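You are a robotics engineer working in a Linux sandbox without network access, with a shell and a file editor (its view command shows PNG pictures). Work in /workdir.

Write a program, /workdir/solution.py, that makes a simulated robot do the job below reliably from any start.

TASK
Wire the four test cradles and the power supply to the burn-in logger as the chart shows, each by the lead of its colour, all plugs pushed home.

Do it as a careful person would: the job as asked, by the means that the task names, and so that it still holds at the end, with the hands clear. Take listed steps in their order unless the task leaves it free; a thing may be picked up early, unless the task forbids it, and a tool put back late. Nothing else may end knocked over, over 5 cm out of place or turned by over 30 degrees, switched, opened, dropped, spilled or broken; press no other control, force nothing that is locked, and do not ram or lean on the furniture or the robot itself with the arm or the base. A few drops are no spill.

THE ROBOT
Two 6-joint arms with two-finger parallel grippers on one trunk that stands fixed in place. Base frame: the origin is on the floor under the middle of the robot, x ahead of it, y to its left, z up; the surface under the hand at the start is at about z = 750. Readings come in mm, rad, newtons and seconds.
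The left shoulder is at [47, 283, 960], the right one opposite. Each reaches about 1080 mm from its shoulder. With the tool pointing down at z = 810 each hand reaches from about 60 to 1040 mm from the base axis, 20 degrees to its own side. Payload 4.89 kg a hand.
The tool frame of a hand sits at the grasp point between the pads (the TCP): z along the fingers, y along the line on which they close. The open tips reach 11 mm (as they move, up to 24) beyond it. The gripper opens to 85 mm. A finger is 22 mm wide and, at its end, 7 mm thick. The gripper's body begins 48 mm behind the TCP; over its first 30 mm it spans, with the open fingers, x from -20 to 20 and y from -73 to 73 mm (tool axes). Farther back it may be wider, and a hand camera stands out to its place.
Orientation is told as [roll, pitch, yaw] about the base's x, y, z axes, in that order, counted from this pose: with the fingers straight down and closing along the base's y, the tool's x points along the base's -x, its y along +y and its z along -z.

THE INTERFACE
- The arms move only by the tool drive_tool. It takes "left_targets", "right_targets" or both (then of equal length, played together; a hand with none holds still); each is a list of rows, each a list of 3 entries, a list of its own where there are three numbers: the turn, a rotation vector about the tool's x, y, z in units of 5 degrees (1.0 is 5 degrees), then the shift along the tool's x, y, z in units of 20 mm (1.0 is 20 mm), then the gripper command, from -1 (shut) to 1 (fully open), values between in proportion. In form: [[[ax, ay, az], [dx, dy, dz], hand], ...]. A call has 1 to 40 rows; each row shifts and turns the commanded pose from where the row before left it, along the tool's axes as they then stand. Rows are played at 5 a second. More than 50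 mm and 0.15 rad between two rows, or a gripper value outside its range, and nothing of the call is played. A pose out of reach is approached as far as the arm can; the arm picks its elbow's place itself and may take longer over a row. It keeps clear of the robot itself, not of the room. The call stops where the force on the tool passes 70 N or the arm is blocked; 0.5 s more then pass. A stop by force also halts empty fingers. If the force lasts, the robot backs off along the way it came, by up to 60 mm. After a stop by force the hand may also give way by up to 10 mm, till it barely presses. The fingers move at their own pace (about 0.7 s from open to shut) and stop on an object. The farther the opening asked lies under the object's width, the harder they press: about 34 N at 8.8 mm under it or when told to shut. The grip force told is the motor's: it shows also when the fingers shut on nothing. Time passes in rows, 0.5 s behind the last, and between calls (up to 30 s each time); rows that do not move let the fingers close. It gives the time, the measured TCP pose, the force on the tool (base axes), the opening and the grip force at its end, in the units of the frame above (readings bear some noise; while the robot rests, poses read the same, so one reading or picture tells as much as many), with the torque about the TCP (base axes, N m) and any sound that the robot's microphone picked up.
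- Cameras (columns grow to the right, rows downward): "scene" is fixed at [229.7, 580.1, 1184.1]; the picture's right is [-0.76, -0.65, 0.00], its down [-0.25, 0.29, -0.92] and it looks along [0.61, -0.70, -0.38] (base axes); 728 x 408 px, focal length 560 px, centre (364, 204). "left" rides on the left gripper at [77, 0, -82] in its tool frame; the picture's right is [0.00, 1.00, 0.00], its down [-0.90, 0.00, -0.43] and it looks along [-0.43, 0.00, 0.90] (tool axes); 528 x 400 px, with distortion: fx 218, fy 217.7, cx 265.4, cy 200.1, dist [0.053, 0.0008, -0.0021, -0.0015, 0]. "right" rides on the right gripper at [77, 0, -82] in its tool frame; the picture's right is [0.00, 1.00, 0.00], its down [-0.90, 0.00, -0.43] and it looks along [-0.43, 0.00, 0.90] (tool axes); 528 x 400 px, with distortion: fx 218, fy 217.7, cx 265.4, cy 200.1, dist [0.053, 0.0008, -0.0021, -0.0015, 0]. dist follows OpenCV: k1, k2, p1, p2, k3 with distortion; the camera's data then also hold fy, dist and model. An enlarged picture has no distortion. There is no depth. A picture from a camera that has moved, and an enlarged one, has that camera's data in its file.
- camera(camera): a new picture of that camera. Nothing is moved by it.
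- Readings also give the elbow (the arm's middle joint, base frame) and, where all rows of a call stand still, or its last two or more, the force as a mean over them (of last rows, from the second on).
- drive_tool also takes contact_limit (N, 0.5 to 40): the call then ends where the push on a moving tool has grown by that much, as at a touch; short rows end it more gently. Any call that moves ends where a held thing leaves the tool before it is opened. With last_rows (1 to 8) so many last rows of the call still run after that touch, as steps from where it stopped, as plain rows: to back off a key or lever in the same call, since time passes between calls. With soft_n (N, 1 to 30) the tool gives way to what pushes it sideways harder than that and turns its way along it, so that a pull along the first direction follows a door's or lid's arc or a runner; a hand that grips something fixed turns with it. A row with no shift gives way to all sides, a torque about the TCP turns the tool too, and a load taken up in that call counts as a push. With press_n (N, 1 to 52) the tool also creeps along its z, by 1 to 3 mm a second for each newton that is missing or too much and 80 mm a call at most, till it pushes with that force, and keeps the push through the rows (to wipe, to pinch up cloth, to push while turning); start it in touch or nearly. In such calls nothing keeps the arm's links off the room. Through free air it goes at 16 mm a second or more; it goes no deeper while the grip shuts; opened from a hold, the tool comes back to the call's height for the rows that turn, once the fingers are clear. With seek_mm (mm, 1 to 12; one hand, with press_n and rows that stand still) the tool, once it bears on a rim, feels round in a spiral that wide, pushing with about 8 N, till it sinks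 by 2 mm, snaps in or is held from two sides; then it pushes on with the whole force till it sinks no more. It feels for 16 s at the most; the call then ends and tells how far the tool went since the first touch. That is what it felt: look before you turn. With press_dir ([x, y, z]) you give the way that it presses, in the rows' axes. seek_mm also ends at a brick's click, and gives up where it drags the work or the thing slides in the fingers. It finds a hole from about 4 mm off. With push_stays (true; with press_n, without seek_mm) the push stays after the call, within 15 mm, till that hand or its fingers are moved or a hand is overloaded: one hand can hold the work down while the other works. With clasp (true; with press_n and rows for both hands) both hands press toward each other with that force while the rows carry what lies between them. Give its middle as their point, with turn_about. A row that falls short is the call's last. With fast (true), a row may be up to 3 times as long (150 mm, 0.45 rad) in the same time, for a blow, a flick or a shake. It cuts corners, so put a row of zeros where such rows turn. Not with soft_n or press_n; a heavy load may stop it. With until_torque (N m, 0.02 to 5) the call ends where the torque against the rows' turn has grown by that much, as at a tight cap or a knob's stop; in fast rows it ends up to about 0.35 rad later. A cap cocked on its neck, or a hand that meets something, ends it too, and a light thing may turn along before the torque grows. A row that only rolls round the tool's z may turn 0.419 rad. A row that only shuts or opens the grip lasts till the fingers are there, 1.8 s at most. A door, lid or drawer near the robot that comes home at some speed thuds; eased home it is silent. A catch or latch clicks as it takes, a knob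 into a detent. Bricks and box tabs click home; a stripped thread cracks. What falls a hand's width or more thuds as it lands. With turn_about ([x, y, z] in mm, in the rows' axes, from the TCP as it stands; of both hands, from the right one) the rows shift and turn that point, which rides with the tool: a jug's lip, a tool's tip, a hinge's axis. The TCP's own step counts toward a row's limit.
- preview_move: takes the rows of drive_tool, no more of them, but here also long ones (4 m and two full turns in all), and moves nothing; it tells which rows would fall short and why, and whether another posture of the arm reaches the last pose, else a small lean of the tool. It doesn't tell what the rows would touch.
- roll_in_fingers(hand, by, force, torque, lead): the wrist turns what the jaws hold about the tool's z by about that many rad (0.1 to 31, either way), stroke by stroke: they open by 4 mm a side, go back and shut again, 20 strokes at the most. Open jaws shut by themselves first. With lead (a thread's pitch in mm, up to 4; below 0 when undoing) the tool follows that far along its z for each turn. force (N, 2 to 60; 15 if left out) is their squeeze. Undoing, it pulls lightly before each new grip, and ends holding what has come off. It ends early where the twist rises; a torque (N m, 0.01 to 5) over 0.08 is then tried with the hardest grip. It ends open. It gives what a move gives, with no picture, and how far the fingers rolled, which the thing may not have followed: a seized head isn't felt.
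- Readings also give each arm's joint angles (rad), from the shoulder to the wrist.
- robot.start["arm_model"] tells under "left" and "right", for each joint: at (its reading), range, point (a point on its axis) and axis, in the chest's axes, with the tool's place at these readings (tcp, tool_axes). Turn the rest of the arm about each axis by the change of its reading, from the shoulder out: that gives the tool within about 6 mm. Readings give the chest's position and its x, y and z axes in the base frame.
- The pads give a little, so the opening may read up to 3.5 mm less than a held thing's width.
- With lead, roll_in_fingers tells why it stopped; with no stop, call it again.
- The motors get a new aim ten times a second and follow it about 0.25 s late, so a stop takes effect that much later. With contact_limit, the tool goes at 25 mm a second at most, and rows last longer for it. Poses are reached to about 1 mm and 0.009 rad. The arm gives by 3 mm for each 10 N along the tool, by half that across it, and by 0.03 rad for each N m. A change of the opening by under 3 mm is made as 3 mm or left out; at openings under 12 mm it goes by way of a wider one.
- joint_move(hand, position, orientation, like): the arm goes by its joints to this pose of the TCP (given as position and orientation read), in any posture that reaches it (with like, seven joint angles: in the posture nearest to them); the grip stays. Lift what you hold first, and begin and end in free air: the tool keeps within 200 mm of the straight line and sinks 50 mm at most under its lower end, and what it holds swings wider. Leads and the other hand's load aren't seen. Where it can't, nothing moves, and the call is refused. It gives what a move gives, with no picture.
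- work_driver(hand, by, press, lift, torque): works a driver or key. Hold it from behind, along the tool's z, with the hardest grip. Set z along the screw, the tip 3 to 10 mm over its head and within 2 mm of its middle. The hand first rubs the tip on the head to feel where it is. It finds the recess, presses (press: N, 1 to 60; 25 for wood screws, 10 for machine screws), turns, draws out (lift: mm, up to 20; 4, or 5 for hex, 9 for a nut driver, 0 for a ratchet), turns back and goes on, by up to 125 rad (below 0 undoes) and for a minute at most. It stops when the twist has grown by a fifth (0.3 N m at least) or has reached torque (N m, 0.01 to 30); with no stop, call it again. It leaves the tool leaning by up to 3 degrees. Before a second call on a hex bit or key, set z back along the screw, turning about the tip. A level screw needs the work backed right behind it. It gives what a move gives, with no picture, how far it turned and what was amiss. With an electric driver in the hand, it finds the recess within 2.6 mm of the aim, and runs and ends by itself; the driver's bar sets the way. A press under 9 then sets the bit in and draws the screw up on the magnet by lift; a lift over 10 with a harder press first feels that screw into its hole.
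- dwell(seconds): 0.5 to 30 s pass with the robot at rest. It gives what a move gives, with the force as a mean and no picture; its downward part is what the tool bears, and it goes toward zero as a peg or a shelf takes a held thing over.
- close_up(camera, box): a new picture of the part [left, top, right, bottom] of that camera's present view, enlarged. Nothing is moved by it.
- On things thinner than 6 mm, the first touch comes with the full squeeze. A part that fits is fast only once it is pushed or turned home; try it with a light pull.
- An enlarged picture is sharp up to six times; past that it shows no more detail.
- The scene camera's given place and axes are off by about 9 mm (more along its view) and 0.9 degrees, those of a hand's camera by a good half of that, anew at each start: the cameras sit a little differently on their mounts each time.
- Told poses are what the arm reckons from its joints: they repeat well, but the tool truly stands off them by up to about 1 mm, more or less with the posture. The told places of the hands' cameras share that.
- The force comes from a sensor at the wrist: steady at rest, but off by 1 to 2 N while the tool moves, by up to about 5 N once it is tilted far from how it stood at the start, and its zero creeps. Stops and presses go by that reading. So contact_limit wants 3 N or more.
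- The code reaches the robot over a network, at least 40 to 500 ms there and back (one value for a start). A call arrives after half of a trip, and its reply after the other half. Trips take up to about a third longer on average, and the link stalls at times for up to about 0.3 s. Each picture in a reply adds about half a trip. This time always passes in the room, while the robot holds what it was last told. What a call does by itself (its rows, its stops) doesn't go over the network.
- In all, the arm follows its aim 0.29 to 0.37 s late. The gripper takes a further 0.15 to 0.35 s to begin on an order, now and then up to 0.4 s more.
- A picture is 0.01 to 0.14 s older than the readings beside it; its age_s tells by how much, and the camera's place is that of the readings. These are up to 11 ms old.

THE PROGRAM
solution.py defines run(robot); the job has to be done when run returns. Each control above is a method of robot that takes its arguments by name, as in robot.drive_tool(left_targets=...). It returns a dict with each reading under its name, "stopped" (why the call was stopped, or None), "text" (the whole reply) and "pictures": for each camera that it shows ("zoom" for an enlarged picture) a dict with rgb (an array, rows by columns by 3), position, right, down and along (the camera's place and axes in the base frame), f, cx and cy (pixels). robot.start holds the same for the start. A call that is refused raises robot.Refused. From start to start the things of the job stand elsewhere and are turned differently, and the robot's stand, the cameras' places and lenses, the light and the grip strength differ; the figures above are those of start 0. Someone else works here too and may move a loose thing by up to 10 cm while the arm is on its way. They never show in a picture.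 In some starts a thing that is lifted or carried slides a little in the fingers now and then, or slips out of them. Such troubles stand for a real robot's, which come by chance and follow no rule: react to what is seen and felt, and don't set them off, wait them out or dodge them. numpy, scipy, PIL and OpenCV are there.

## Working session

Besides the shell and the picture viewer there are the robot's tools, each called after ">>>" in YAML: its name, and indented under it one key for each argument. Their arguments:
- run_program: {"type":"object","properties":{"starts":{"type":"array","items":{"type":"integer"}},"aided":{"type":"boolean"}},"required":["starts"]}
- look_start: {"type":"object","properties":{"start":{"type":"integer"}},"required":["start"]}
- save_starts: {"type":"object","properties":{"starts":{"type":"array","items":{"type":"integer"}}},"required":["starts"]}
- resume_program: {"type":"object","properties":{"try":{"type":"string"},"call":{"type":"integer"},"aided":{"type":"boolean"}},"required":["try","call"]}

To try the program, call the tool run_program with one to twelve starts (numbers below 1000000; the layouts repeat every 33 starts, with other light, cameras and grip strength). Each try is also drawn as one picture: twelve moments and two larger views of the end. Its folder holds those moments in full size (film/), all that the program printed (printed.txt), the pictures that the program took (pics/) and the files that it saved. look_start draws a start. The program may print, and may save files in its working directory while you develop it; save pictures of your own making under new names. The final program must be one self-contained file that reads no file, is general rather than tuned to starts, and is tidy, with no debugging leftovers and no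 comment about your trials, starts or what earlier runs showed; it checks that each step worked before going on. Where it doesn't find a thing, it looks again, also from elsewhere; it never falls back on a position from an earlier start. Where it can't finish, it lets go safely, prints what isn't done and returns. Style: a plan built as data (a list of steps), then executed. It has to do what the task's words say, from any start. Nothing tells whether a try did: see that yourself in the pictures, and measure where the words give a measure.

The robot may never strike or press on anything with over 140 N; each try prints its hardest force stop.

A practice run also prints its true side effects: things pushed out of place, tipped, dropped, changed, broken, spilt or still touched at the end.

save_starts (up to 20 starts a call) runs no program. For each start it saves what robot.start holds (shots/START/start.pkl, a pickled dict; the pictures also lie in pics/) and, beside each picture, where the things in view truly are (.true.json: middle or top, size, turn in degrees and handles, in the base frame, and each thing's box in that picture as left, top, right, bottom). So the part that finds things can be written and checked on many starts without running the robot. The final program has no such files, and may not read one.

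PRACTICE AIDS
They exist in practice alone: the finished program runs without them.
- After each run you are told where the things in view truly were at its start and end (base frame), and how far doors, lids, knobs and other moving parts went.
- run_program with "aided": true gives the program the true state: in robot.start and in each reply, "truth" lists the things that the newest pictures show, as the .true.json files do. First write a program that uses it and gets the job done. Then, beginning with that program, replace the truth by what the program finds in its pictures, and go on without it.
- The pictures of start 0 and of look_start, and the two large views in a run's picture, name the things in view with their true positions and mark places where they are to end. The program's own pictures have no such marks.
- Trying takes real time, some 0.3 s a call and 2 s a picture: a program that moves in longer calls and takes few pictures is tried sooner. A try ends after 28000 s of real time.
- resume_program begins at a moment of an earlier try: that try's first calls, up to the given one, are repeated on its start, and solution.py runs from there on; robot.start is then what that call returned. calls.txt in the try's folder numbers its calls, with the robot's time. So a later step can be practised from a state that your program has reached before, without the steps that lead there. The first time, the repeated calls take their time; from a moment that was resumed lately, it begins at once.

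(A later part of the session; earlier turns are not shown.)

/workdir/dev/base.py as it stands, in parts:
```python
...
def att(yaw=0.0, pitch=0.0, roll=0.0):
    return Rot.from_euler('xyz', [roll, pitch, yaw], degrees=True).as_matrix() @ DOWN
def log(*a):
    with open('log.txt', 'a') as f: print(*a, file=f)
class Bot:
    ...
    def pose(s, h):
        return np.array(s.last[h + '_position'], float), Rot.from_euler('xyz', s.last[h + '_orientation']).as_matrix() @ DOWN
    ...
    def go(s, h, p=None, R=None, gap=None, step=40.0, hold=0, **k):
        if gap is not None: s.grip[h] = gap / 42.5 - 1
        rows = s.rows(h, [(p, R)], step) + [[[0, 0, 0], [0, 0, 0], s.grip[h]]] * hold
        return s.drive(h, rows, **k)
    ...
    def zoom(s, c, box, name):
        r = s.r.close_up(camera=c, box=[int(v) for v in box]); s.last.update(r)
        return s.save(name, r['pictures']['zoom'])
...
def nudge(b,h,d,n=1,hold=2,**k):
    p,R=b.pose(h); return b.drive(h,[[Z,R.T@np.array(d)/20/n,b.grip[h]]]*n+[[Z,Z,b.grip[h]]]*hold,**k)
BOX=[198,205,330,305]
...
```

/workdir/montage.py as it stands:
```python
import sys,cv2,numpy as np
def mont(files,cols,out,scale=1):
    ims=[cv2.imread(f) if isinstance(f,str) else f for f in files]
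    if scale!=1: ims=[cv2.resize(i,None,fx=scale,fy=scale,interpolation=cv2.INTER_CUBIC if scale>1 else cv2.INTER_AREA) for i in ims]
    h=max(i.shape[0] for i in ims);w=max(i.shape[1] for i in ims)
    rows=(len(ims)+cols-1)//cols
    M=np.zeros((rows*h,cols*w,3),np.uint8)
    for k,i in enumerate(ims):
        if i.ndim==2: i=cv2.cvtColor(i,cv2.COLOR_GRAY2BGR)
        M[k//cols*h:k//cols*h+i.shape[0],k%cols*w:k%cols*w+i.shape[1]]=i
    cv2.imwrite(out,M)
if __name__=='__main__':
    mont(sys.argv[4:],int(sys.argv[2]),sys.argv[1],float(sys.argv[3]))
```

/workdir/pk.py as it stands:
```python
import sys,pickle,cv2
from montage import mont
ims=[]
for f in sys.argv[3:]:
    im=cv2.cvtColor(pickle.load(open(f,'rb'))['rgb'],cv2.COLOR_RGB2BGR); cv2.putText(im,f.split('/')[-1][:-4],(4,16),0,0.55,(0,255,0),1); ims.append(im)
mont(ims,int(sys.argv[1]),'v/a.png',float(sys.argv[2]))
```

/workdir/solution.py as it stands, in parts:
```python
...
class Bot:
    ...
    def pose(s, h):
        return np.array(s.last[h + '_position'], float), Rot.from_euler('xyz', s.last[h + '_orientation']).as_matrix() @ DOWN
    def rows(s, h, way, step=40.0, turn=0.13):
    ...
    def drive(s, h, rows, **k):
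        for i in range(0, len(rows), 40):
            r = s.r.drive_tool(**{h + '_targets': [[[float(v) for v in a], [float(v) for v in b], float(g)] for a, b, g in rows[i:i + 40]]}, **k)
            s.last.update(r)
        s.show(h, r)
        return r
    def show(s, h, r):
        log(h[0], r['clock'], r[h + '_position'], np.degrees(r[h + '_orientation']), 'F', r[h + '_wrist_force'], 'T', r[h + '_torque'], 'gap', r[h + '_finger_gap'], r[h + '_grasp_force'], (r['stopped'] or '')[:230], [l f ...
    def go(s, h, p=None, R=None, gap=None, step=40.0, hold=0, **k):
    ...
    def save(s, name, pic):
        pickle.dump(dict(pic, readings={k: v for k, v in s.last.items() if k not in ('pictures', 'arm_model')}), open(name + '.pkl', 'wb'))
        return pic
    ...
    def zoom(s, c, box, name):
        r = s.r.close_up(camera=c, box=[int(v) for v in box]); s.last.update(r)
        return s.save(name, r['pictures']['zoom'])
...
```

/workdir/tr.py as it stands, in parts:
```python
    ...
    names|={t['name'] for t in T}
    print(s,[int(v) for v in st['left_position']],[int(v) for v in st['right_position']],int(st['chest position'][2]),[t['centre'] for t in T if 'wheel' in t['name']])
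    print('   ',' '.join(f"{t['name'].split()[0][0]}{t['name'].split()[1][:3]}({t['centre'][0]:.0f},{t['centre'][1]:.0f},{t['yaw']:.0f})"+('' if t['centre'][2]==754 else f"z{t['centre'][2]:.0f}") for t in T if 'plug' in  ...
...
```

>>> resume_program:
  try: "008_start0"
  call: 11

```text
start 0: the program ran to its end; ended at 299 s after 172 calls; force stops 0; side effects: blue test lead a is still touched; picture: runs/009_start0/film.png
truly, at the start (base frame, mm): black lead middle [814.0, 78.0, 752.0]; round black plug middle [809.0, 299.0, 754.0], turned 1.0 degrees; round black plug middle [820.0, -144.0, 754.0], turned -179.0 degrees; red lead middle [782.0, 10.0, 752.0]; narrow red plug middle [781.0, 230.0, 754.0], turned 0.0 degrees; wide red plug middle [782.0, -211.0, 754.0], turned -180.0 degrees; blue lead middle [731.0, 3.0, 752.0]; narrow blue plug middle [736.0, 223.0, 754.0], turned -1.0 degrees; wide blue plug middle [725.0, -219.0, 754.0], turned 179.0 degrees; yellow lead middle [699.0, -151.0, 752.0]; wide yellow plug middle [712.0, 70.0, 754.0], turned -3.0 degrees; narrow yellow plug middle [686.0, -371.0, 754.0], turned 177.0 degrees; white lead middle [632.0, -48.0, 752.0]; wide white plug middle [629.0, 174.0, 754.0], turned 1.0 degrees; narrow white plug middle [636.0, -268.0, 754.0], turned -179.0 degrees; scroll wheel middle [920.0, -255.0, 830.0], turned to -0.0 degrees (shut 0.0, open 360.0)
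truly, at the end (base frame, mm): black lead middle [814.0, 78.0, 752.0]; round black plug middle [809.0, 299.0, 754.0], turned 1.0 degrees; round black plug middle [820.0, -144.0, 754.0], turned -179.0 degrees; red lead middle [782.0, 10.0, 752.0]; narrow red plug middle [781.0, 230.0, 754.0], turned 0.0 degrees; wide red plug middle [782.0, -211.0, 754.0], turned -180.0 degrees; blue lead middle [734.0, 1.0, 762.0]; narrow blue plug middle [828.0, 105.0, 792.0], turned -90.0 degrees; wide blue plug middle [726.0, -207.0, 754.0], turned 178.0 degrees; yellow lead middle [699.0, -151.0, 752.0]; wide yellow plug middle [712.0, 70.0, 754.0], turned -3.0 degrees; narrow yellow plug middle [686.0, -371.0, 754.0], turned 177.0 degrees; white lead middle [619.0, -42.0, 755.0]; wide white plug middle [630.0, 172.0, 757.0], turned 1.0 degrees; narrow white plug middle [633.0, -256.0, 754.0], turned -168.0 degrees; scroll wheel middle [921.0, 105.0, 830.0], turned to -0.0 degrees (shut 0.0, open 360.0)
truly, parts that move: scroll wheel turns from 0 (shut) to 360 (open) degrees: -0 at the start, -0 to -0 on the way, -0 at the end; left mouse button turns from 0 (shut) to 1 (open) degrees: -0 at the start, -0 to -0 on the way, -0 at the end; yellow thumb button slides from 0 (shut) to 1 (open) mm: -0 at the start, -0 to -0 on the way, -0 at the end
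```

```bash
cd /workdir; D=runs/$(ls runs | tail -1); echo $D; grep '##' $D/log.txt | cut -c1-420; python3 pk.py 3 0.9 $D/*.pkl
```

```text
runs/009_start0
## 9 (0, 0, 0, 0, 0, 0) off [-0.2 -0.3] went [11.8  0.5 -0.4] True 3.0s 
## 9 (1, 0, 0, 0, 0, 0) off [ 0.9 -0.3] went [12.3 -1.  -0.1] True 3.0s 
## 9 (1.6, 0, 0, 0, 0, 0) off [1.5 0. ] went [11.9 -1.1 -0.3] True 3.0s 
## 9 (2.4, 0, 0, 0, 0, 0) off [2.5 0.1] went [12.3 -2.1 -0.3] True 2.9s 
## 9 (-1.6, 0, 0, 0, 0, 0) off [-1.2  0.2] went [ 3.8 -0.2  0.2] False 2.0s 
## 9 (0, 1, 0, 0, 0, 0) off [-0.1  1. ] went [12.5  0.1 -0.6] True 2.9s 
## 9 (0, -1, 0, 0, 0, 0) off [-0.2 -0.7] went [12.6  0.3  0.7] True 2.9s 
## 9 (0, 1.6, 0, 0, 0, 0) off [-0.2  1.6] went [12.3  0.1 -0.9] True 2.9s 
## 9 (0, -1.6, 0, 0, 0, 0) off [-0.1 -1.2] went [ 4.5 -0.8  0.5] False 2.2s 
## 9 (0, 2.4, 0, 0, 0, 0) off [-0.4  2. ] went [8.4 0.4 0.1] False 2.6s 
## 9 (0, -2.4, 0, 0, 0, 0) off [ 0.4 -2.7] went [ 3.7 -0.6  0.2] False 2.1s 
## 9 (0, 0, 6, 0, 0, 0) off [0.   0.15] went [ 8.1 -0.1  0.9] False 2.4s 
## 9 (0, 0, -6, 0, 0, 0) off [ 0.3  -0.31] went [12.  -0.2  1.6] True 2.9s 
## 9 (0, 0, 0, 6, 0, 0) off [-0.23 -0.4 ] went [9.7 0.8 0.8] False 2.7s 
## 9 (0, 0, 0, 0, 6, 0) off [-0.08  0.32] went [6.4 0.  0. ] False 2.4s 
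## 9 (0, 0, 12, 0, 0, 0) off [-0.4  -0.03] went [5.9 0.4 0.1] False 2.3s 
## 9 (0, 3, 0, 0, 0, 4) off [0.1 2.6] went [13.6  0.  -1.7] True 7.2s ['the left tool went since the first touch: [10.2, 0.4, -2.2]', 'heard: snap', 'stopped in row 10 (left hand): it sank and bears again, or is held from two sides; the commanded pose is now the measured one']
## 9 (2.5, -2, 0, 0, 0, 4) off [ 2.8 -1.8] went [12.8 -3.2  3.3] False 6.6s ['the left tool went since the first touch: [8.3, -3.2, 2.6]', 'stopped in row 10 (left hand): it sank and bears again, or is held from two sides; the commanded pose is now the measured one']
## 9 (0, 0, 0, 0, 0, 0) off [0.4 0.4] went [13.3 -0.4  0. ] True 3.1s 
## 7 (0, 0, 0, 0, 0, 0) off [0.2 0. ] went [ 9.3 -0.5  0.7] True 2.7s 
## 7 (1, 0, 0, 0, 0, 0) off [ 1.3 -0.4] went [ 8.5 -1.5  0.8] True 2.6s 
## 7 (1.6, 0, 0, 0, 0, 0) off [1.3 0. ] went [ 8.8 -1.4  0.3] True 2.5s 
## 7 (2.4, 0, 0, 0, 0, 0) off [2.4 0.4] went [ 3.2 -0.6 -0.6] False 2.0s 
## 7 (-1.6, 0, 0, 0, 0, 0) off [-1.7 -0.1] went [2.  0.2 0.4] False 2.0s 
## 7 (0, 1, 0, 0, 0, 0) off [-0.1  0.7] went [ 9.6 -0.4 -0.4] True 2.6s 
## 7 (0, -1, 0, 0, 0, 0) off [-0.2 -0.7] went [10.  -0.3  0.8] True 2.6s 
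## 7 (0, 1.6, 0, 0, 0, 0) off [-0.1  1.9] went [ 2.8 -0.6  0.4] False 2.0s 
## 7 (0, -1.6, 0, 0, 0, 0) off [ 0.1 -1.8] went [ 9.  -0.4  0.9] True 2.7s 
## 7 (0, 2.4, 0, 0, 0, 0) off [0.3 2.1] went [ 2.3 -0.4 -0.2] False 1.9s 
## 7 (0, -2.4, 0, 0, 0, 0) off [-0.3 -2.4] went [ 8.5 -0.2  1.4] True 2.6s 
## 7 (0, 0, 6, 0, 0, 0) off [-0.2   0.26] went [ 9.  -0.4 -0.5] True 2.6s 
## 7 (0, 0, -6, 0, 0, 0) off [0.   0.19] went [ 9.2 -0.4 -0.1] True 2.4s 
## 7 (0, 0, 0, 6, 0, 0) off [-0.14 -0.4 ] went [9.1 0.3 0. ] True 2.5s 
## 7 (0, 0, 0, 0, 6, 0) off [0.22 0.42] went [ 5.8 -0.7 -0.8] False 2.2s 
## 7 (0, 0, 12, 0, 0, 0) off [-0.3  -0.11] went [ 5.7  0.3 -0.2] False 2.3s 
## 7 (0, 3, 0, 0, 0, 4) off [-0.4  2.6] went [10.1  0.4 -0.9] True 6.6s ['the left tool went since the first touch: [7.8, 0.4, -1.3]', 'heard: snap', 'stopped in row 10 (left hand): it sank and bears again, or is held from two sides; the commanded pose is now the measured one']
## 7 (2.5, -2, 0, 0, 0, 4) off [ 2.6 -1.7] went [12.5 -3.   3.9] True 6.7s ['the left tool went since the first touch: [8.7, -2.8, 3.5]', 'heard: snap', 'stopped in row 10 (left hand): it sank and bears again, or is held from two sides; the commanded pose is now the measured one']
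## 7 (0, 0, 0, 0, 0, 0) off [-0.4 -0.4] went [9.8 0.2 0.2] True 2.7s 
```

View /workdir/v/a.png

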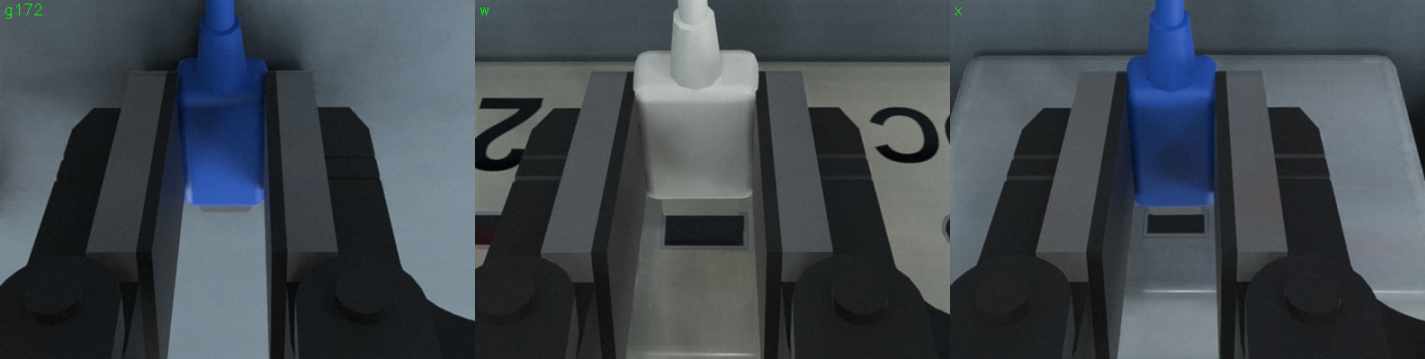

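```bash
cd /workdir; cat > dev/e8.py <<'E'
def tipto(tip,R,g=20): return np.array(tip)-R[:,2]*24.1
def run(robot):
    b = Bot(robot); t0=time.time()
    b.go('left',[600,130,900],att(90),gap=20)
    b.go('right',[600,-130,960],att(90,-50))
    b.zoom('right',[100,60,430,310],'a0')
    b.go('left',[600,130,900],att(0),gap=20)
    b.zoom('right',[100,60,430,310],'a1')
    b.go('left',[600,400,950],att(0))
    h='right'
    b.go(h,[700,-360,900],att(-90),gap=20)
    for roll in (0,15,30):
        R=Rot.from_euler('y',-roll,degrees=True).as_matrix()@att(-90)
        z=751.5+17*math.sin(math.radians(roll))
        b.go(h,tipto([775,-360,z],R),R)
        b.go(h,tipto([850,-360,z],R),R,step=4,contact_limit=3)
        p,Q=b.pose(h); log('## roll',roll,'tip',p+Q[:,2]*24.1)
        b.go(h,tipto([775,-360,z+5],R),R)
    log('## t',time.time()-t0,b.last['clock'])
    b.go(h,[760,-300,850],att(0,-10),gap=0)
    R=att(0,-10)
    b.go(h,tipto([826,-144,775],R),R)
    b.zoom(h,BOX,'b0')
    b.go(h,tipto([826,-144,752],R),R,step=1.5,contact_limit=3)
    nudge(b,h,[0,0,-1.5])
    b.zoom(h,BOX,'b1')
    nudge(b,h,[-15,0,0],n=6)
    b.zoom(h,BOX,'b2')
    nudge(b,h,[0,0,40])
    b.zoom(h,[150,120,380,300],'b3')
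    log('## t',time.time()-t0,b.last['clock'])
    b.go(h,[600,-400,950],att(0))
    h='left'
    R=Rot.from_euler('y',-22,degrees=True).as_matrix()@att(91)
    b.go(h,tipto([790,299,800],R),R,gap=20)
    b.go(h,tipto([809,299,757],R),R,step=10)
    b.zoom(h,BOX,'c0')
    b.go(h,gap=0,hold=5)
    b.zoom(h,BOX,'c1')
    R=att(90); b.go(h,tipto([790,299,800],R),R)
    b.zoom(h,BOX,'c2')
    b.go(h,tipto([775,310,756],R),R); b.go(h,gap=24,hold=4); nudge(b,h,[0,0,40])
    b.zoom(h,[150,120,380,300],'c3')
    R=att(91); b.go(h,tipto([629.5,120,790],R),R,gap=14); b.go(h,tipto([629.5,120,750.5],R),R); b.go(h,gap=0,hold=5)
    b.zoom(h,BOX,'d0')
    nudge(b,h,[0,0,50],n=2)
    b.zoom(h,[150,180,380,354],'d1')
    b.go('right',[450,-50,900],att(45,-40)); b.zoom('right',[150,120,380,300],'d2')
    log('## t',time.time()-t0,b.last['clock'])
E
cat dev/base.py dev/e8.py > solution.py
```

```text
(no output)
```

>>> run_program:
  starts: [0]

```text
start 0: the program ran to its end; ended at 78 s after 46 calls; force stops 0; side effects: white test lead is still touched; picture: runs/010_start0/film.png
truly, at the start (base frame, mm): black lead middle [814.0, 78.0, 752.0]; round black plug middle [809.0, 299.0, 754.0], turned 1.0 degrees; round black plug middle [820.0, -144.0, 754.0], turned -179.0 degrees; red lead middle [782.0, 10.0, 752.0]; narrow red plug middle [781.0, 230.0, 754.0], turned 0.0 degrees; wide red plug middle [782.0, -211.0, 754.0], turned -180.0 degrees; blue lead middle [731.0, 3.0, 752.0]; narrow blue plug middle [736.0, 223.0, 754.0], turned -1.0 degrees; wide blue plug middle [725.0, -219.0, 754.0], turned 179.0 degrees; yellow lead middle [699.0, -151.0, 752.0]; wide yellow plug middle [712.0, 70.0, 754.0], turned -3.0 degrees; narrow yellow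 plug middle [686.0, -371.0, 754.0], turned 177.0 degrees; white lead middle [632.0, -48.0, 752.0]; wide white plug middle [629.0, 174.0, 754.0], turned 1.0 degrees; narrow white plug middle [636.0, -268.0, 754.0], turned -179.0 degrees; scroll wheel middle [920.0, -255.0, 830.0], turned to -0.0 degrees (shut 0.0, open 360.0)
truly, at the end (base frame, mm): black lead middle [815.0, 78.0, 752.0]; round black plug middle [811.0, 299.0, 754.0], turned 1.0 degrees; round black plug middle [820.0, -144.0, 754.0], turned -179.0 degrees; red lead middle [782.0, 10.0, 752.0]; narrow red plug middle [781.0, 230.0, 754.0], turned 0.0 degrees; wide red plug middle [782.0, -211.0, 754.0], turned -180.0 degrees; blue lead middle [731.0, 3.0, 752.0]; narrow blue plug middle [736.0, 223.0, 754.0], turned -1.0 degrees; wide blue plug middle [725.0, -219.0, 754.0], turned 179.0 degrees; yellow lead middle [699.0, -151.0, 752.0]; wide yellow plug middle [712.0, 70.0, 754.0], turned -3.0 degrees; narrow yellow plug middle [686.0, -371.0, 754.0], turned 177.0 degrees; white lead middle [632.0, -45.0, 772.0]; wide white plug middle [629.0, 164.0, 778.0], turned 3.0 degrees; narrow white plug middle [636.0, -264.0, 754.0], turned -179.0 degrees; scroll wheel middle [921.0, 105.0, 830.0], turned to -0.0 degrees (shut 0.0, open 360.0)
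truly, parts that move: scroll wheel turns from 0 (shut) to 360 (open) degrees: -0 at the start, -0 to -0 on the way, -0 at the end; right mouse button turns from 0 (shut) to 1 (open) degrees: -0 at the start, -0 to -0 on the way, -0 at the end
```

```bash
cd /workdir; D=runs/$(ls runs | tail -1); echo $D; cat $D/log.txt | sed 's/ T \[[^]]*\]//' | cut -c1-120; python3 pk.py 4 0.9 $D/*.pkl
```

```text
runs/010_start0
l 3.4 [599.5, 130.5, 899.9] [ 0.23  0.   90.01] F [0.0, 0.0, -0.1] gap 20.0 0.0  []
r 7.0 [600.2, -130.1, 960.2] [ -0.57 -50.08  90.53] F [0.3, -2.7, 1.9] gap 85.1 0.0  []
l 10.5 [600.1, 129.8, 900.4] [0.   0.   0.11] F [0.0, 0.3, 0.2] gap 20.0 0.1  []
l 12.8 [600.9, 401.0, 950.2] [-0.11 -0.11  0.17] F [-0.1, 0.4, -0.1] gap 20.0 0.1  []
r 18.6 [700.2, -359.4, 899.6] [ -0.29  -0.4  -89.73] F [0.1, -0.2, -0.2] gap 20.5 0.2  []
r 20.1 [775.4, -359.5, 775.8] [ -0.11   0.23 -90.18] F [-0.4, 0.1, 0.3] gap 20.5 0.1  []
r 22.9 [810.5, -359.6, 776.1] [  0.23   0.23 -90.13] F [-1.7, -0.3, 0.0] gap 20.0 0.0 stopped in row 11 (right hand): th
## roll 0 tip [ 810.6 -359.5  752. ]
r 23.9 [774.8, -360.6, 780.8] [  0.11   0.   -89.67] F [0.0, 0.0, -0.5] gap 20.5 0.0  []
r 25.1 [768.5, -360.2, 779.2] [ 15.01   0.06 -90.07] F [0.0, -0.3, 0.8] gap 20.5 0.1  []
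r 29.1 [826.6, -360.2, 778.5] [ 15.01   0.06 -90.07] F [0.1, -0.2, 0.0] gap 20.5 0.1 stopped in row 17 (right hand): the
## roll 15 tip [ 832.84 -360.18  755.22]
r 30.3 [768.6, -359.3, 785.1] [ 15.07   0.06 -90.07] F [0.1, -0.4, -0.2] gap 20.5 0.2  []
r 31.6 [763.1, -360.1, 780.7] [ 29.91  -0.29 -90.18] F [0.6, -0.9, 0.8] gap 20.5 0.1  []
r 35.9 [827.2, -360.4, 779.1] [ 29.39   0.11 -89.67] F [-1.8, -1.0, 0.1] gap 20.0 0.0 stopped in row 18 (right hand): th
## roll 30 tip [ 839.03 -360.29  758.1 ]
r 37.1 [762.5, -359.9, 786.6] [ 30.54   0.11 -90.18] F [0.0, -0.7, 0.6] gap 20.5 0.1  []
## t 30.596081256866455 37.1
r 40.4 [760.3, -299.4, 849.7] [ 0.06 -9.8   0.  ] F [0.1, -0.9, -0.2] gap 0.0 24.6  []
r 42.2 [821.9, -143.4, 798.1] [ -0.17 -10.03  -0.11] F [0.1, -0.3, 0.3] gap 0.0 24.4  []
r 45.3 [822.0, -143.6, 784.2] [ -0.11 -10.08   0.  ] F [0.2, -0.6, 1.4] gap 0.0 24.4 stopped in row 12 (right hand): the
r 46.7 [822.0, -143.6, 784.2] [ -0.11 -10.08   0.  ] F [0.4, -0.7, 2.9] gap 0.0 24.1  []
r 49.2 [806.4, -143.7, 782.1] [ -0.11 -10.08   0.  ] F [0.6, -0.3, 0.6] gap 0.0 23.8  []
r 50.7 [806.3, -143.9, 822.1] [ -0.11 -10.08   0.  ] F [0.2, -0.4, -0.4] gap 0.0 24.7  []
## t 47.26391124725342 50.7
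r 53.5 [601.2, -401.5, 950.0] [0.17 0.   0.  ] F [0.1, -0.4, -0.1] gap 0.0 24.7  []
l 56.8 [780.5, 299.6, 821.9] [-22.12   0.29  91.1 ] F [2.5, 1.1, 0.7] gap 20.0 0.1  []
l 58.6 [800.0, 299.4, 779.5] [-22.23   0.29  90.99] F [2.7, 1.1, 0.8] gap 20.0 0.0  []
l 61.3 [799.7, 299.3, 781.8] [-21.94   0.46  91.1 ] F [-0.4, 1.1, 7.6] gap 0.0 27.6  []
l 62.9 [790.2, 298.9, 821.7] [ 0.06 -0.11 89.67] F [0.0, -0.2, -0.7] gap 0.0 27.2  []
l 64.2 [775.0, 310.3, 780.1] [ 0.11 -0.06 90.18] F [-0.2, 0.2, -0.1] gap 0.0 28.1  []
l 66.3 [775.0, 310.3, 780.1] [ 0.11 -0.06 90.18] F [-0.3, 0.1, 0.2] gap 23.9 0.0  []
l 67.7 [775.4, 310.3, 820.0] [ 0.11 -0.06 90.18] F [-0.1, -0.3, -0.5] gap 23.9 0.0  []
l 69.8 [628.8, 120.2, 814.0] [-0.11 -0.17 90.7 ] F [-0.1, -0.6, -0.2] gap 14.0 0.0  []
l 70.8 [629.4, 119.8, 774.6] [ 0.4   0.17 91.21] F [-0.2, -0.1, -0.2] gap 14.0 0.0  []
l 73.2 [629.3, 119.9, 774.5] [ 0.    0.63 91.21] F [-0.3, -0.4, -0.1] gap 2.8 33.9  []
l 74.9 [629.5, 119.3, 824.4] [ 0.23  0.23 91.16] F [-0.1, -0.1, -0.5] gap 2.8 33.2  []
r 77.8 [448.8, -50.0, 900.0] [ -0.52 -39.99  45.32] F [0.3, -1.7, 1.6] gap 0.0 24.3  []
## t 87.90806794166565 77.8
```

View /workdir/v/a.png

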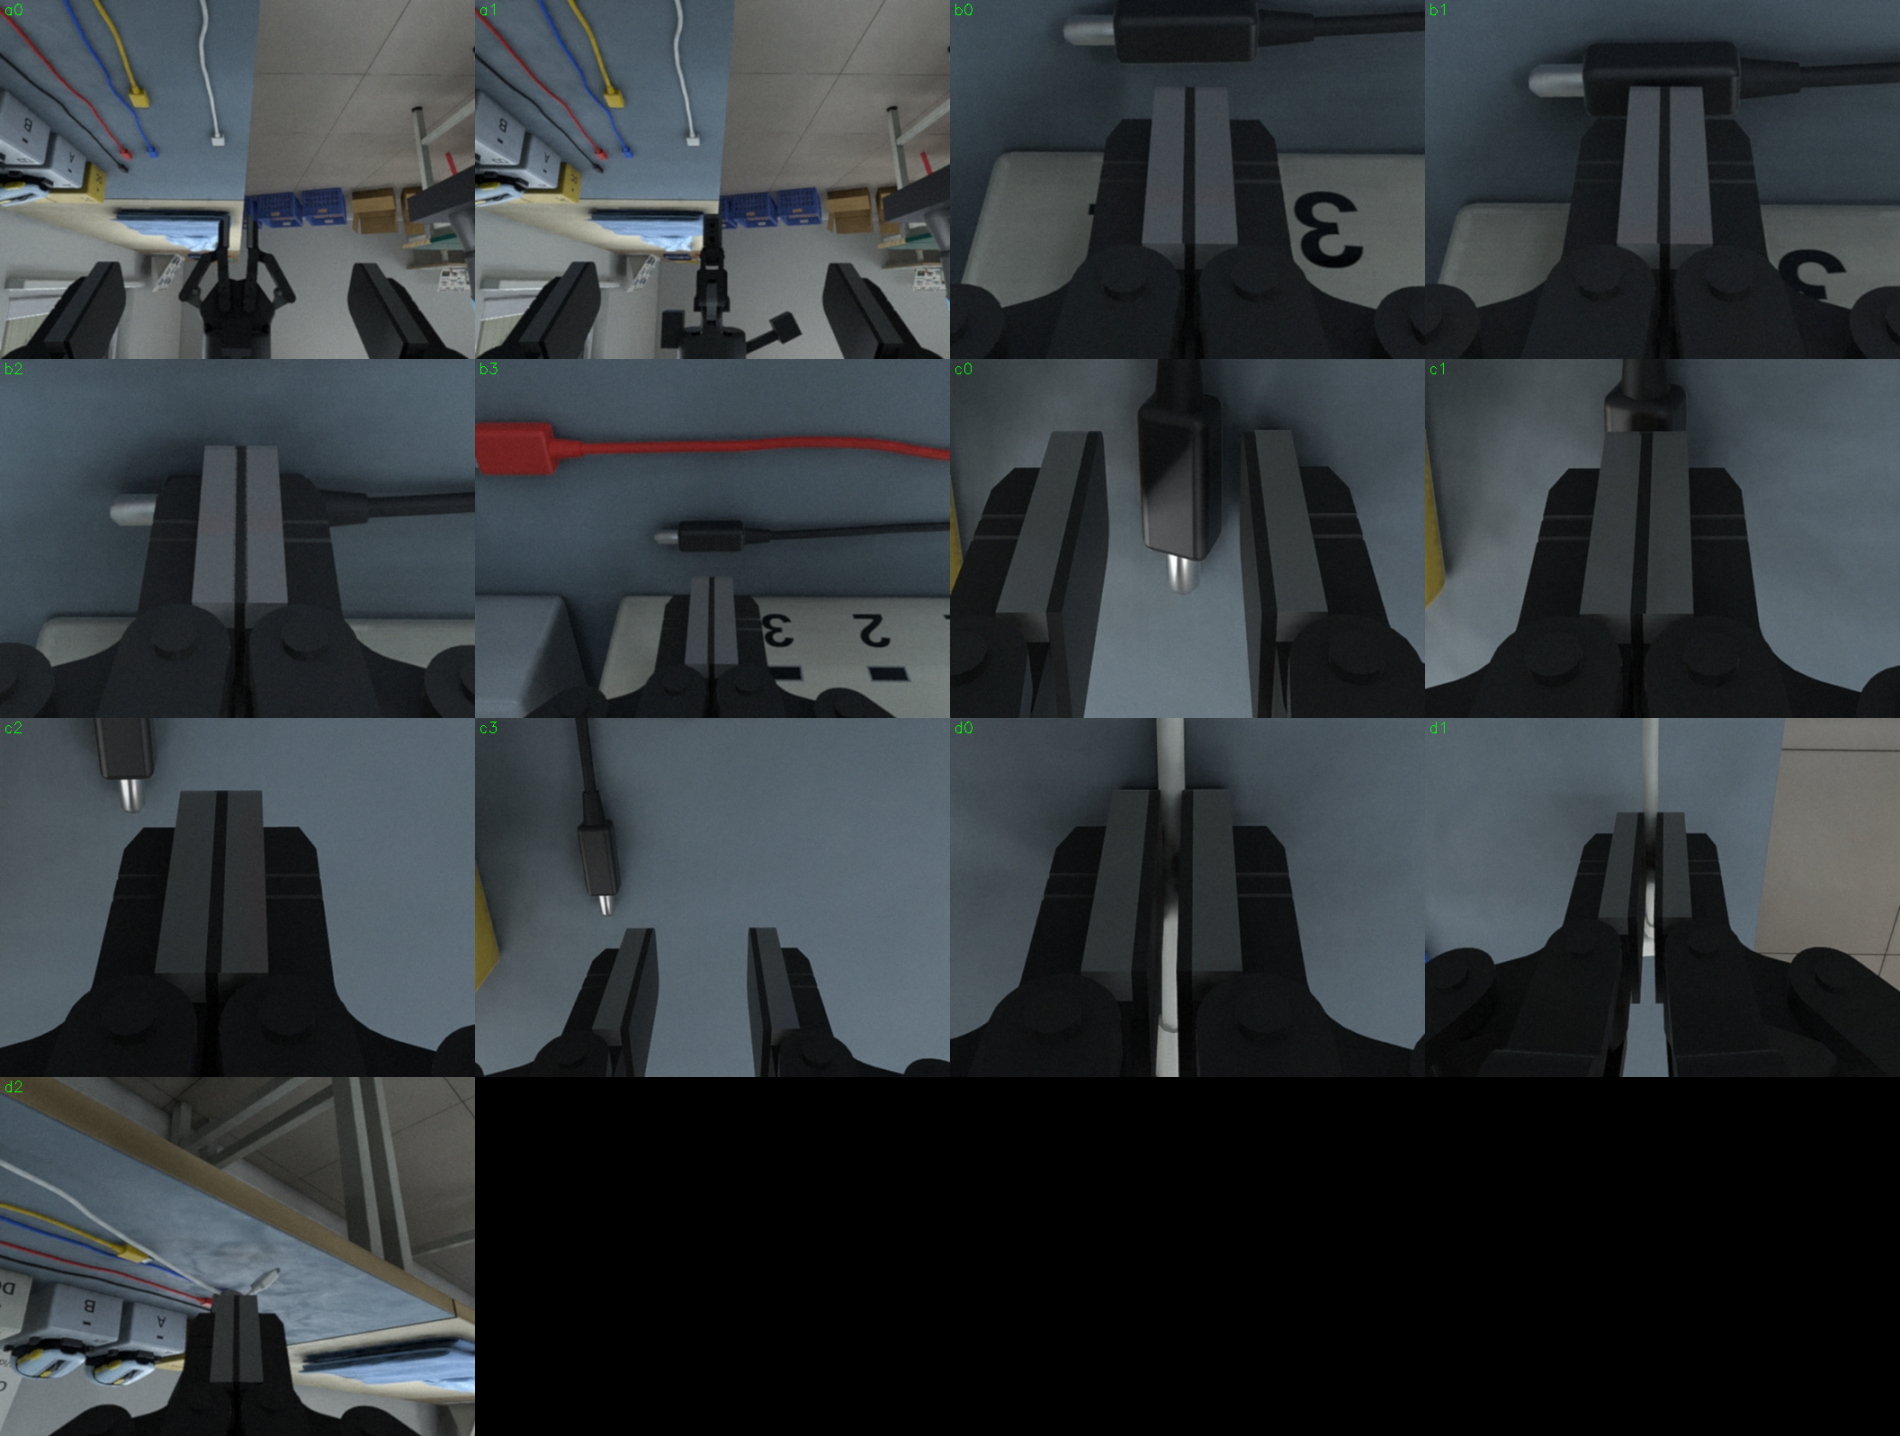

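```bash
cd /workdir; mkdir -p src; cat > src/10_core.py <<'E'
"""Wire the four test cradles and the power supply to the burn-in logger.

The hand cameras are first calibrated against the fingers they ride with. They then find the
sockets, read the chart and map the leads, and from that a list of steps is built. Each step takes
one plug, measures how it sits in the fingers and pushes it into its socket until it snaps home. A
plug that cannot be taken or carried as it lies is first moved to a free spot.

Lengths are in mm and angles in degrees; places are in the base frame unless a name says otherwise.
"""
import itertools
import math
from collections import namedtuple

import cv2
import numpy as np
from scipy.ndimage import gaussian_filter, map_coordinates
from scipy.optimize import least_squares, linear_sum_assignment
from scipy.spatial.transform import Rotation

BENCH_Z = 750.0
SIDES = {"left": 1, "right": -1}


class Trouble(Exception):
    """A step that did not work out."""


# ---------------------------------------------------------------------------------------- geometry

TOOL_DOWN = np.diag([-1.0, 1.0, -1.0])
UP = np.array([0.0, 0.0, 1.0])


def turn(roll=0.0, pitch=0.0, yaw=0.0):
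    return Rotation.from_euler("xyz", [roll, pitch, yaw], degrees=True).as_matrix()


def heading(yaw):
    return np.array([math.cos(math.radians(yaw)), math.sin(math.radians(yaw))])


def bearing(vector):
    return math.degrees(math.atan2(vector[1], vector[0]))


def wrap(angle):
    return (angle + 180.0) % 360.0 - 180.0


def grid(xs, ys):
    """All pairs of xs and ys, as rows."""
    return np.stack(np.meshgrid(xs, ys, indexing="ij"), -1).reshape(-1, 2)


class Pose:
    """A place of the tool, with its roll, pitch and yaw counted from fingers straight down."""

    def __init__(self, at, roll=0.0, pitch=0.0, yaw=0.0):
        self.at = np.array(at, float)
        self.angles = np.array([roll, pitch, yaw], float)
        self.axes = turn(roll, pitch, yaw) @ TOOL_DOWN

    @classmethod
    def putting(cls, tool_point, at, roll=0.0, pitch=0.0, yaw=0.0):
        """The pose that brings a point of the tool frame to a place."""
        return cls(at - turn(roll, pitch, yaw) @ TOOL_DOWN @ tool_point, roll, pitch, yaw)

    def shifted(self, by):
        return Pose(self.at + by, *self.angles)

    def world(self, tool_points):
        return self.at + np.asarray(tool_points) @ self.axes.T


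class Shot:
    """An undistorted picture with the place and axes (right, down, along) of its camera."""

    def __init__(self, picture, eye, axes):
        self.rgb = np.asarray(picture["rgb"], np.float32)
        self.f = picture["f"]
        self.centre = np.array([picture["cx"], picture["cy"]])
        self.eye, self.axes = eye, axes

    def project(self, points):
        seen = (points - self.eye) @ self.axes
        return self.f * seen[..., :2] / np.maximum(seen[..., 2:], 1.0) + self.centre

    def ray(self, pixel):
        return self.axes @ np.append((pixel - self.centre) / self.f, 1.0)

    def shows(self, pixels):
        return ((pixels >= 1) & (pixels <= np.array(self.rgb.shape[1::-1]) - 2)).all(-1)

    def rectified(self, points):
        """The colours at a 2-D array of points, and which of them lie in the picture."""
        pixels = self.project(points).astype(np.float32)
        return cv2.remap(self.rgb, pixels, None, cv2.INTER_LINEAR,
                         borderMode=cv2.BORDER_REPLICATE), self.shows(pixels)


# ------------------------------------------------------------------------------------------- robot

CAMERA_EYE = np.array([77.0, 0.0, -82.3])
CAMERA_AXES = np.array([[0.0, 1.0, 0.0], [-0.90283, 0.0, -0.43], [-0.43, 0.0, 0.90283]]).T
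FULL_GAP = 85.0


def finger_length(gap):
    """How far the finger tips stand beyond the TCP."""
    return math.sqrt(56.9 ** 2 - (gap / 2 - 5.87) ** 2) - 32.6


class Hand:
    """One arm with its gripper and camera."""

    def __init__(self, rig, name):
        self.rig, self.name, self.side = rig, name, SIDES[name]
        self.aim = self.pose
        self.asked_gap = FULL_GAP
        self.eye, self.eye_axes = CAMERA_EYE, CAMERA_AXES
        self.lens = rig.robot.start["pictures"][name]
        model = rig.robot.start["arm_model"][name]
        joints = np.array(model["point"]) + rig.reading["chest position"]
        hinge = np.array(model["axis"][1])
        tool = np.array(model["tcp"]) + rig.reading["chest position"]
        self.shoulder = joints[0]
        self.sideways = hinge @ (tool - joints[0])
        self.length = sum(np.linalg.norm(np.cross(joints[k] - joints[j], hinge))
                          for j, k in ((1, 3), (3, 4)))
        self.wrist_link = abs((joints[6] - joints[5]) @ model["axis"][5])
        self.wrist_back = abs((tool - joints[5]) @ model["axis"][6])

    @property
    def pose(self):
        reading = self.rig.reading
        return Pose(reading[self.name + "_position"], *np.degrees(reading[self.name + "_orientation"]))

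    @property
    def gap(self):
        return self.rig.reading[self.name + "_finger_gap"]

    @property
    def force(self):
        return np.array(self.rig.reading[self.name + "_wrist_force"])

    def spare_reach(self, pose):
        """By how much the arm could stretch beyond this pose; negative if it cannot take it."""
        wrist = pose.at - self.wrist_back * pose.axes[:, 2] - self.shoulder
        swing = bearing(wrist) - math.degrees(math.asin(self.sideways / math.hypot(*wrist[:2])))
        if abs(pose.angles[2] - swing) > 165:
            return -100.0
        hinge = np.append(heading(swing + 90), 0.0)
        link = np.cross(pose.axes[:, 2], hinge)
        forearm_end = wrist - self.sideways * hinge - self.wrist_link * link / np.linalg.norm(link)
        return self.length - np.linalg.norm(forearm_end)

    def rows(self, way, step):
        """The rows that lead from the present aim through the poses of the way."""
        rows, at = [], self.aim
        for goal in way:
            start = at
            count = max(1, math.ceil(np.linalg.norm(goal.at - start.at) / step),
                        math.ceil(np.linalg.norm(goal.angles - start.angles) / 7.5))
            for share in np.arange(1, count + 1) / count:
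                then = Pose(start.at + share * (goal.at - start.at),
                            *(start.angles + share * (goal.angles - start.angles)))
                spin = Rotation.from_matrix(at.axes.T @ then.axes).as_rotvec(degrees=True)
                rows.append([(spin / 5).tolist(), (at.axes.T @ (then.at - at.at) / 20).tolist(),
                             self.grip_command()])
                at = then
        return rows

    def grip_command(self):
        return float(2 * self.asked_gap / FULL_GAP - 1)

    def still(self, count):
        return [[[0.0] * 3, [0.0] * 3, self.grip_command()] for _ in range(count)]

    def move(self, *way, step=45.0, **options):
        """Go through the poses; tells whether the move ran to its end."""
        return self.rig.move({self: way}, step, **options)

    def grip(self, gap):
        self.asked_gap = gap
        self.rig.drive({self: self.still(2)})

    def picture(self, box):
        """An enlarged picture of a box of the camera's view."""
        height, width = self.lens["rgb"].shape[:2]
        box = np.clip(np.round(box), 0, [width, height, width, height]).astype(int).tolist()
        return self.rig.call("close_up", camera=self.name, box=box)["pictures"]["zoom"]

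    def look(self, points):
        """A shot that frames these points."""
        pose = self.pose
        seen = (np.asarray(points) - pose.world(self.eye)) @ pose.axes @ self.eye_axes
        seen = seen[:, :2] / seen[:, 2:]
        seen *= 1 + self.lens["dist"][0] * (seen ** 2).sum(1, keepdims=True)
        pixels = self.lens["f"] * seen + [self.lens["cx"], self.lens["cy"]]
        picture = self.picture(np.concatenate([pixels.min(0), pixels.max(0)]))
        pose = self.pose
        return Shot(picture, pose.world(self.eye), pose.axes @ self.eye_axes)


class Rig:
    """The robot, its newest readings and the sounds that it has heard."""

    def __init__(self, robot):
        self.robot = robot
        self.reading = dict(robot.start)
        self.sounds = []
        self.hands = [Hand(self, name) for name in SIDES]

    def other(self, hand):
        return self.hands[hand is self.hands[0]]

    def call(self, control, **arguments):
        reply = getattr(self.robot, control)(**arguments)
        self.reading.update(reply)
        self.sounds += [line for line in reply["text"].splitlines() if line.startswith("heard")]
        return reply

    def drive(self, rows, **options):
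        """Play rows for one hand or both; tells whether all of them were played."""
        count = max(map(len, rows.values()))
        rows = {hand: own + hand.still(count - len(own)) for hand, own in rows.items()}
        for first in range(0, count, 40):
            part = {hand.name + "_targets": own[first:first + 40] for hand, own in rows.items()}
            if self.call("drive_tool", **part, **options)["stopped"]:
                for hand in rows:
                    hand.aim = hand.pose
                return False
        return True

    def move(self, ways, step=45.0, **options):
        """Lead each hand through its poses. The aim is kept in step with what the arm reads."""
        if not self.drive({hand: hand.rows(way, step) for hand, way in ways.items()}, **options):
            return False
        arrived = True
        for hand, way in ways.items():
            goal, pose = way[-1], hand.pose
            if np.linalg.norm(pose.at - goal.at) > 4:
                hand.aim, arrived = pose, False
            else:
                hand.aim = Pose(goal.at + 0.4 * (pose.at - goal.at),
                                *(goal.angles + 0.4 * wrap(pose.angles - goal.angles)))
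        return arrived


E
cat > src/20_calib.py <<'E'
# ------------------------------------------------------------------------------- camera calibration

# Edges of a finger pad: both ends as (x, y beyond the inner face, z behind the tip), the way out of
# the pad's face, and whether the picture grows brighter (1), darker (-1) or either (0) that way.
PAD_EDGES = [
    ((11.0, 1.47, 5.0), (11.0, 1.47, 34.0), (0, -1, 0), -1),
    ((11.0, 6.53, 12.0), (11.0, 6.53, 28.0), (0, 1, 0), -1),
    ((11.0, 2.5, 37.19), (11.0, 5.5, 37.19), (0, 0, -1), -1),
    ((11.0, 1.0, 3.15), (11.0, 5.5, 3.15), (0, 0, 1), 0),
    ((5.0, -0.15, 0.0), (-5.0, -0.15, 0.0), (0, 0, 1), 1),
    ((-10.65, -0.15, 6.0), (-10.65, -0.15, 33.0), (-1, 0, 0), 1),
]


class PadOutline:
    """Points along the edges of both pads, to be matched with one picture of them."""

    def __init__(self, picture, gap):
        self.shot = Shot(picture, CAMERA_EYE, CAMERA_AXES)
        self.grey = gaussian_filter(self.shot.rgb.mean(2), 1.0)
        rows = []
        for side, (first, last, out, sign) in itertools.product((1, -1), PAD_EDGES):
            mirror = np.array([1, side, 1])
            ends = (np.array([first, last]) * [1, 1, -1] + [0, gap / 2, finger_length(gap)]) * mirror
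            rows += [(*point, *(ends[1] - ends[0]) / 20, *out * mirror, sign)
                     for point in np.linspace(*ends, 12)]
        self.points, self.along, self.out, self.sign = np.split(np.array(rows), [3, 6, 9], 1)

    def pixels(self, mount, points):
        self.shot.eye, self.shot.axes = mounted(mount)
        return self.shot.project(points)

    def normals(self, mount):
        at = self.pixels(mount, self.points)
        normal = (self.pixels(mount, self.points + self.along) - at)[:, ::-1] * [1, -1]
        normal /= np.linalg.norm(normal, axis=1, keepdims=True)
        outward = self.pixels(mount, self.points + self.out) - at
        return at, normal * np.sign((normal * outward).sum(1, keepdims=True))

    def contrast(self, shifts):
        """How well the outline lies on edges of the picture for each shift of the camera."""
        _, normal = self.normals(np.zeros(6))
        light = np.log(self.grey + 10)
        slope = np.dstack([gaussian_filter(light, 2.0, order=order) for order in ((0, 1), (1, 0))])
        at = self.pixels(np.zeros(6), self.points - shifts[:, None]).astype(np.float32)
        rise = (cv2.remap(slope, at, None, cv2.INTER_LINEAR) * normal).sum(2)
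        sign = self.sign.ravel()
        return np.clip(np.where(sign == 0, abs(rise), rise * sign), -0.05, 0.06).sum(1)

    def match(self, mount, reach):
        """Find the edge next to each point; gives the distances to them as a function of the mount."""
        at, normal = self.normals(mount)
        offsets = np.arange(-reach - 1, reach + 1.01, 0.5)
        line = at[:, None] + normal[:, None] * offsets[:, None]
        profile = map_coordinates(self.grey, [line[..., 1], line[..., 0]], order=1, mode="nearest")
        rise = profile[:, 2:] - profile[:, :-2]
        rise = np.where(self.sign == 0, abs(rise), rise * self.sign)
        best = 1 + rise[:, 1:-1].argmax(1)
        before, peak, after = (rise[np.arange(len(at)), best + k] for k in (-1, 0, 1))
        fine = np.clip(0.5 * (before - after) / np.minimum(before - 2 * peak + after, -1e-6), -1, 1)
        edge = at + normal * (offsets[best + 1] + 0.5 * fine)[:, None]
        found = (peak > 2.5) & self.shot.shows(at)
        return lambda trial: ((self.pixels(trial, self.points) - edge) * normal).sum(1)[found]


def mounted(mount):
    """The camera's place and axes in the tool frame for a shift (mm) and a turn (degrees)."""
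    return CAMERA_EYE + mount[:3], CAMERA_AXES @ Rotation.from_rotvec(mount[3:], degrees=True).as_matrix()


def fit_mount(outlines):
    """The camera's mount that fits the pads best, and the share of their points that it explains."""
    across = np.arange(-11.0, 11.1)
    shifts = np.array(list(itertools.product(across, across, np.arange(-24.0, 24.1, 2.0)))) @ CAMERA_AXES.T
    mount = np.append(shifts[sum(outline.contrast(shifts) for outline in outlines).argmax()], np.zeros(3))
    for reach in (7, 4, 2.5):
        matches = [outline.match(mount, reach) for outline in outlines]
        fit = least_squares(lambda trial: np.concatenate([match(trial) for match in matches]),
                            mount, loss="cauchy", f_scale=0.5, max_nfev=15)
        mount = fit.x
    return mount, (abs(fit.fun) < 0.7).sum() / sum(len(outline.points) for outline in outlines)


def calibrate_cameras(rig):
    """Find how each camera sits on its hand, with the fingers held against a plain background."""
    waiting = list(rig.hands)
    for x, y, pitch in ((450, 350, 22), (430, 420, 32), (520, 300, 5), (480, 450, 15)):
        outlines = {hand: [] for hand in waiting}
        for gap, box in ((FULL_GAP, (75, 170, 455, 400)), (45.0, (135, 185, 395, 380))):
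            for hand in waiting:
                hand.asked_gap = gap
            rig.move({hand: [Pose([x, hand.side * y, 1020], pitch=pitch)] for hand in waiting})
            rig.drive({hand: hand.still(4) for hand in waiting})
            for hand in waiting:
                outlines[hand].append(PadOutline(hand.picture(box), hand.gap))
        for hand, views in outlines.items():
            mount, share = fit_mount(views)
            if share > 0.6 and np.linalg.norm(mount[3:]) < 2.5:
                hand.eye, hand.eye_axes = mounted(mount)
                waiting.remove(hand)
        if not waiting:
            return
    raise Trouble("the hand cameras could not be calibrated")


E
cat > dev/hooks.py <<'E'

# ===== development hooks =====
import pickle, time, sys, traceback
np.set_printoptions(precision=2, suppress=True, linewidth=170)
T0 = time.time(); CALLS = [0]; TAG = ['']
def log(*a):
    with open('log.txt', 'a') as f: print(*a, file=f)
_call = Rig.call
def call(self, control, **k):
    r = _call(self, control, **k); CALLS[0] += 1
    if control == 'drive_tool':
        for h in SIDES:
            if h + '_targets' in k:
                log('  #%d %.1f' % (CALLS[0], r['clock']), h[0], len(k[h + '_targets']), r[h + '_position'], np.degrees(r[h + '_orientation']).round(1), 'F', r[h + '_wrist_force'], 'gap', r[h + '_finger_gap'], r[h + '_grasp_force'], {a: b for a, b in k.items() if 'targets' not in a and a != 'press_dir'} or '', (r['stopped'] or '')[:75], [l[:150] for l in r['text'].split('\n') if not l.startswith(('left_', 'right_', 'chest', 'clock', 'stopped', 'left joints', 'right joints'))] or '')
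    elif 'heard' in r['text']: log('  #%d' % CALLS[0], control, [l for l in r['text'].split('\n') if 'heard' in l])
    return r
Rig.call = call
_picture = Hand.picture
def picture(self, box):
    p = _picture(self, box); f = sys._getframe(1)
    while f.f_code.co_name in ('look', 'picture', '<listcomp>'): f = f.f_back
    name = 'p%03d_%s_%s' % (CALLS[0], TAG[0] or f.f_code.co_name, self.name[0])
    pose = self.pose
    d = dict(f=p['f'], cx=p['cx'], cy=p['cy'], png=cv2.imencode('.png', p['rgb'])[1], eye=self.eye, eye_axes=self.eye_axes, at=pose.at, angles=pose.angles, gap=self.gap, hand=self.name, truth=self.rig.reading.get('truth'))
    pickle.dump(d, open(name + '.pk', 'wb')); log('  pic', name)
    return p
Hand.picture = picture
def traced(name, show=lambda r: r):
    f = globals()[name]
    def g(*a, **k):
        t = time.process_time(); r = f(*a, **k); log('>', name, show(r), '(%.1fs)' % (time.process_time() - t)); return r
    globals()[name] = g
traced('fit_mount')
E
cat > dev/ld.py <<'E'
import glob,pickle,sys,os
sys.path.insert(0,'/workdir')
exec(''.join(open(f).read() for f in sorted(glob.glob('/workdir/src/*.py'))))
from montage import mont
np.set_printoptions(precision=2, suppress=True, linewidth=170)
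def load(f):
    d=pickle.load(open(f,'rb')); d['rgb']=cv2.imdecode(d['png'],1); d['pose']=Pose(d['at'],*d['angles'])
    d['shot']=Shot(d,d['pose'].world(d['eye']),d['pose'].axes@d['eye_axes']); d['file']=f
    return d
def bgr(im,text=None):
    im=np.clip(im,0,255).astype('u1'); im=np.ascontiguousarray(im[...,::-1]) if im.ndim==3 else cv2.cvtColor(im,cv2.COLOR_GRAY2BGR)
    if text: cv2.putText(im,str(text),(4,14),0,0.5,(0,255,0),1)
    return im
E
cat > dev/d1.py <<'E'
def run(robot):
    rig = Rig(robot); T = {}
    def note():
        for t in (rig.reading['truth']['things'] if isinstance(rig.reading['truth'], dict) else rig.reading['truth']):
            if 'plug' in t['name']: T[t['name'] + ('L' if t['centre'][1] > -60 else 'R') * ('round' in t['name'])] = t
    note()
    calibrate_cameras(rig)
    L, R = rig.hands
    for h in rig.hands: h.asked_gap = 85
    rig.move({h: [Pose([700, h.side * 230 - 40, 1090])] for h in rig.hands})
    for h in rig.hands:
        TAG[0] = 'wide'; h.picture([0, 0, 528, 400]); note()
        TAG[0] = 'survey'; h.picture([105, 0, 425, 240]); note()
    face = 905 if max(t['centre'][0] for t in T.values()) > 845 else 855
    for k, y in enumerate((170, 300)):
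        rig.move({h: [Pose([face - 120, h.side * y - 40, 880 + 30 * k], pitch=-35 + 15 * k)] for h in rig.hands})
        for h in rig.hands: TAG[0] = 'row'; h.picture([40, 0, 490, 260])
    rig.move({R: [Pose([face - 170, -90, 1000], pitch=-65)], L: [Pose([600, 450, 1050])]})
    TAG[0] = 'chart'; R.picture([105, 0, 425, 240])
    for h in rig.hands:
        rig.move({rig.other(h): [Pose([600, -h.side * 480, 1050])]})
        for n, t in sorted(T.items(), key=lambda a: a[1]['centre'][0]):
            c = np.array(t['centre'])
            if (c[1] > -60) != (h is L): continue
            pose = Pose.putting(h.eye, np.array([min(c[0], face - 45), c[1], 750 + 200]), yaw=90 * h.side)
            h.move(pose); log(h.spare_reach(pose), rig.reading[h.name + '_joint angles'])
            TAG[0] = 'close_' + n.replace(' ', '-'); h.look([[c[0] + a, c[1] + b, 750] for a in (-70, 70) for b in (-55, 55)])
    pickle.dump(T, open('truth.pickle', 'wb'))
    log('real', time.time() - T0)
E
cat src/*.py dev/hooks.py dev/d1.py > solution.py; python3 -c "import solution"
```

```text
(no output)
```

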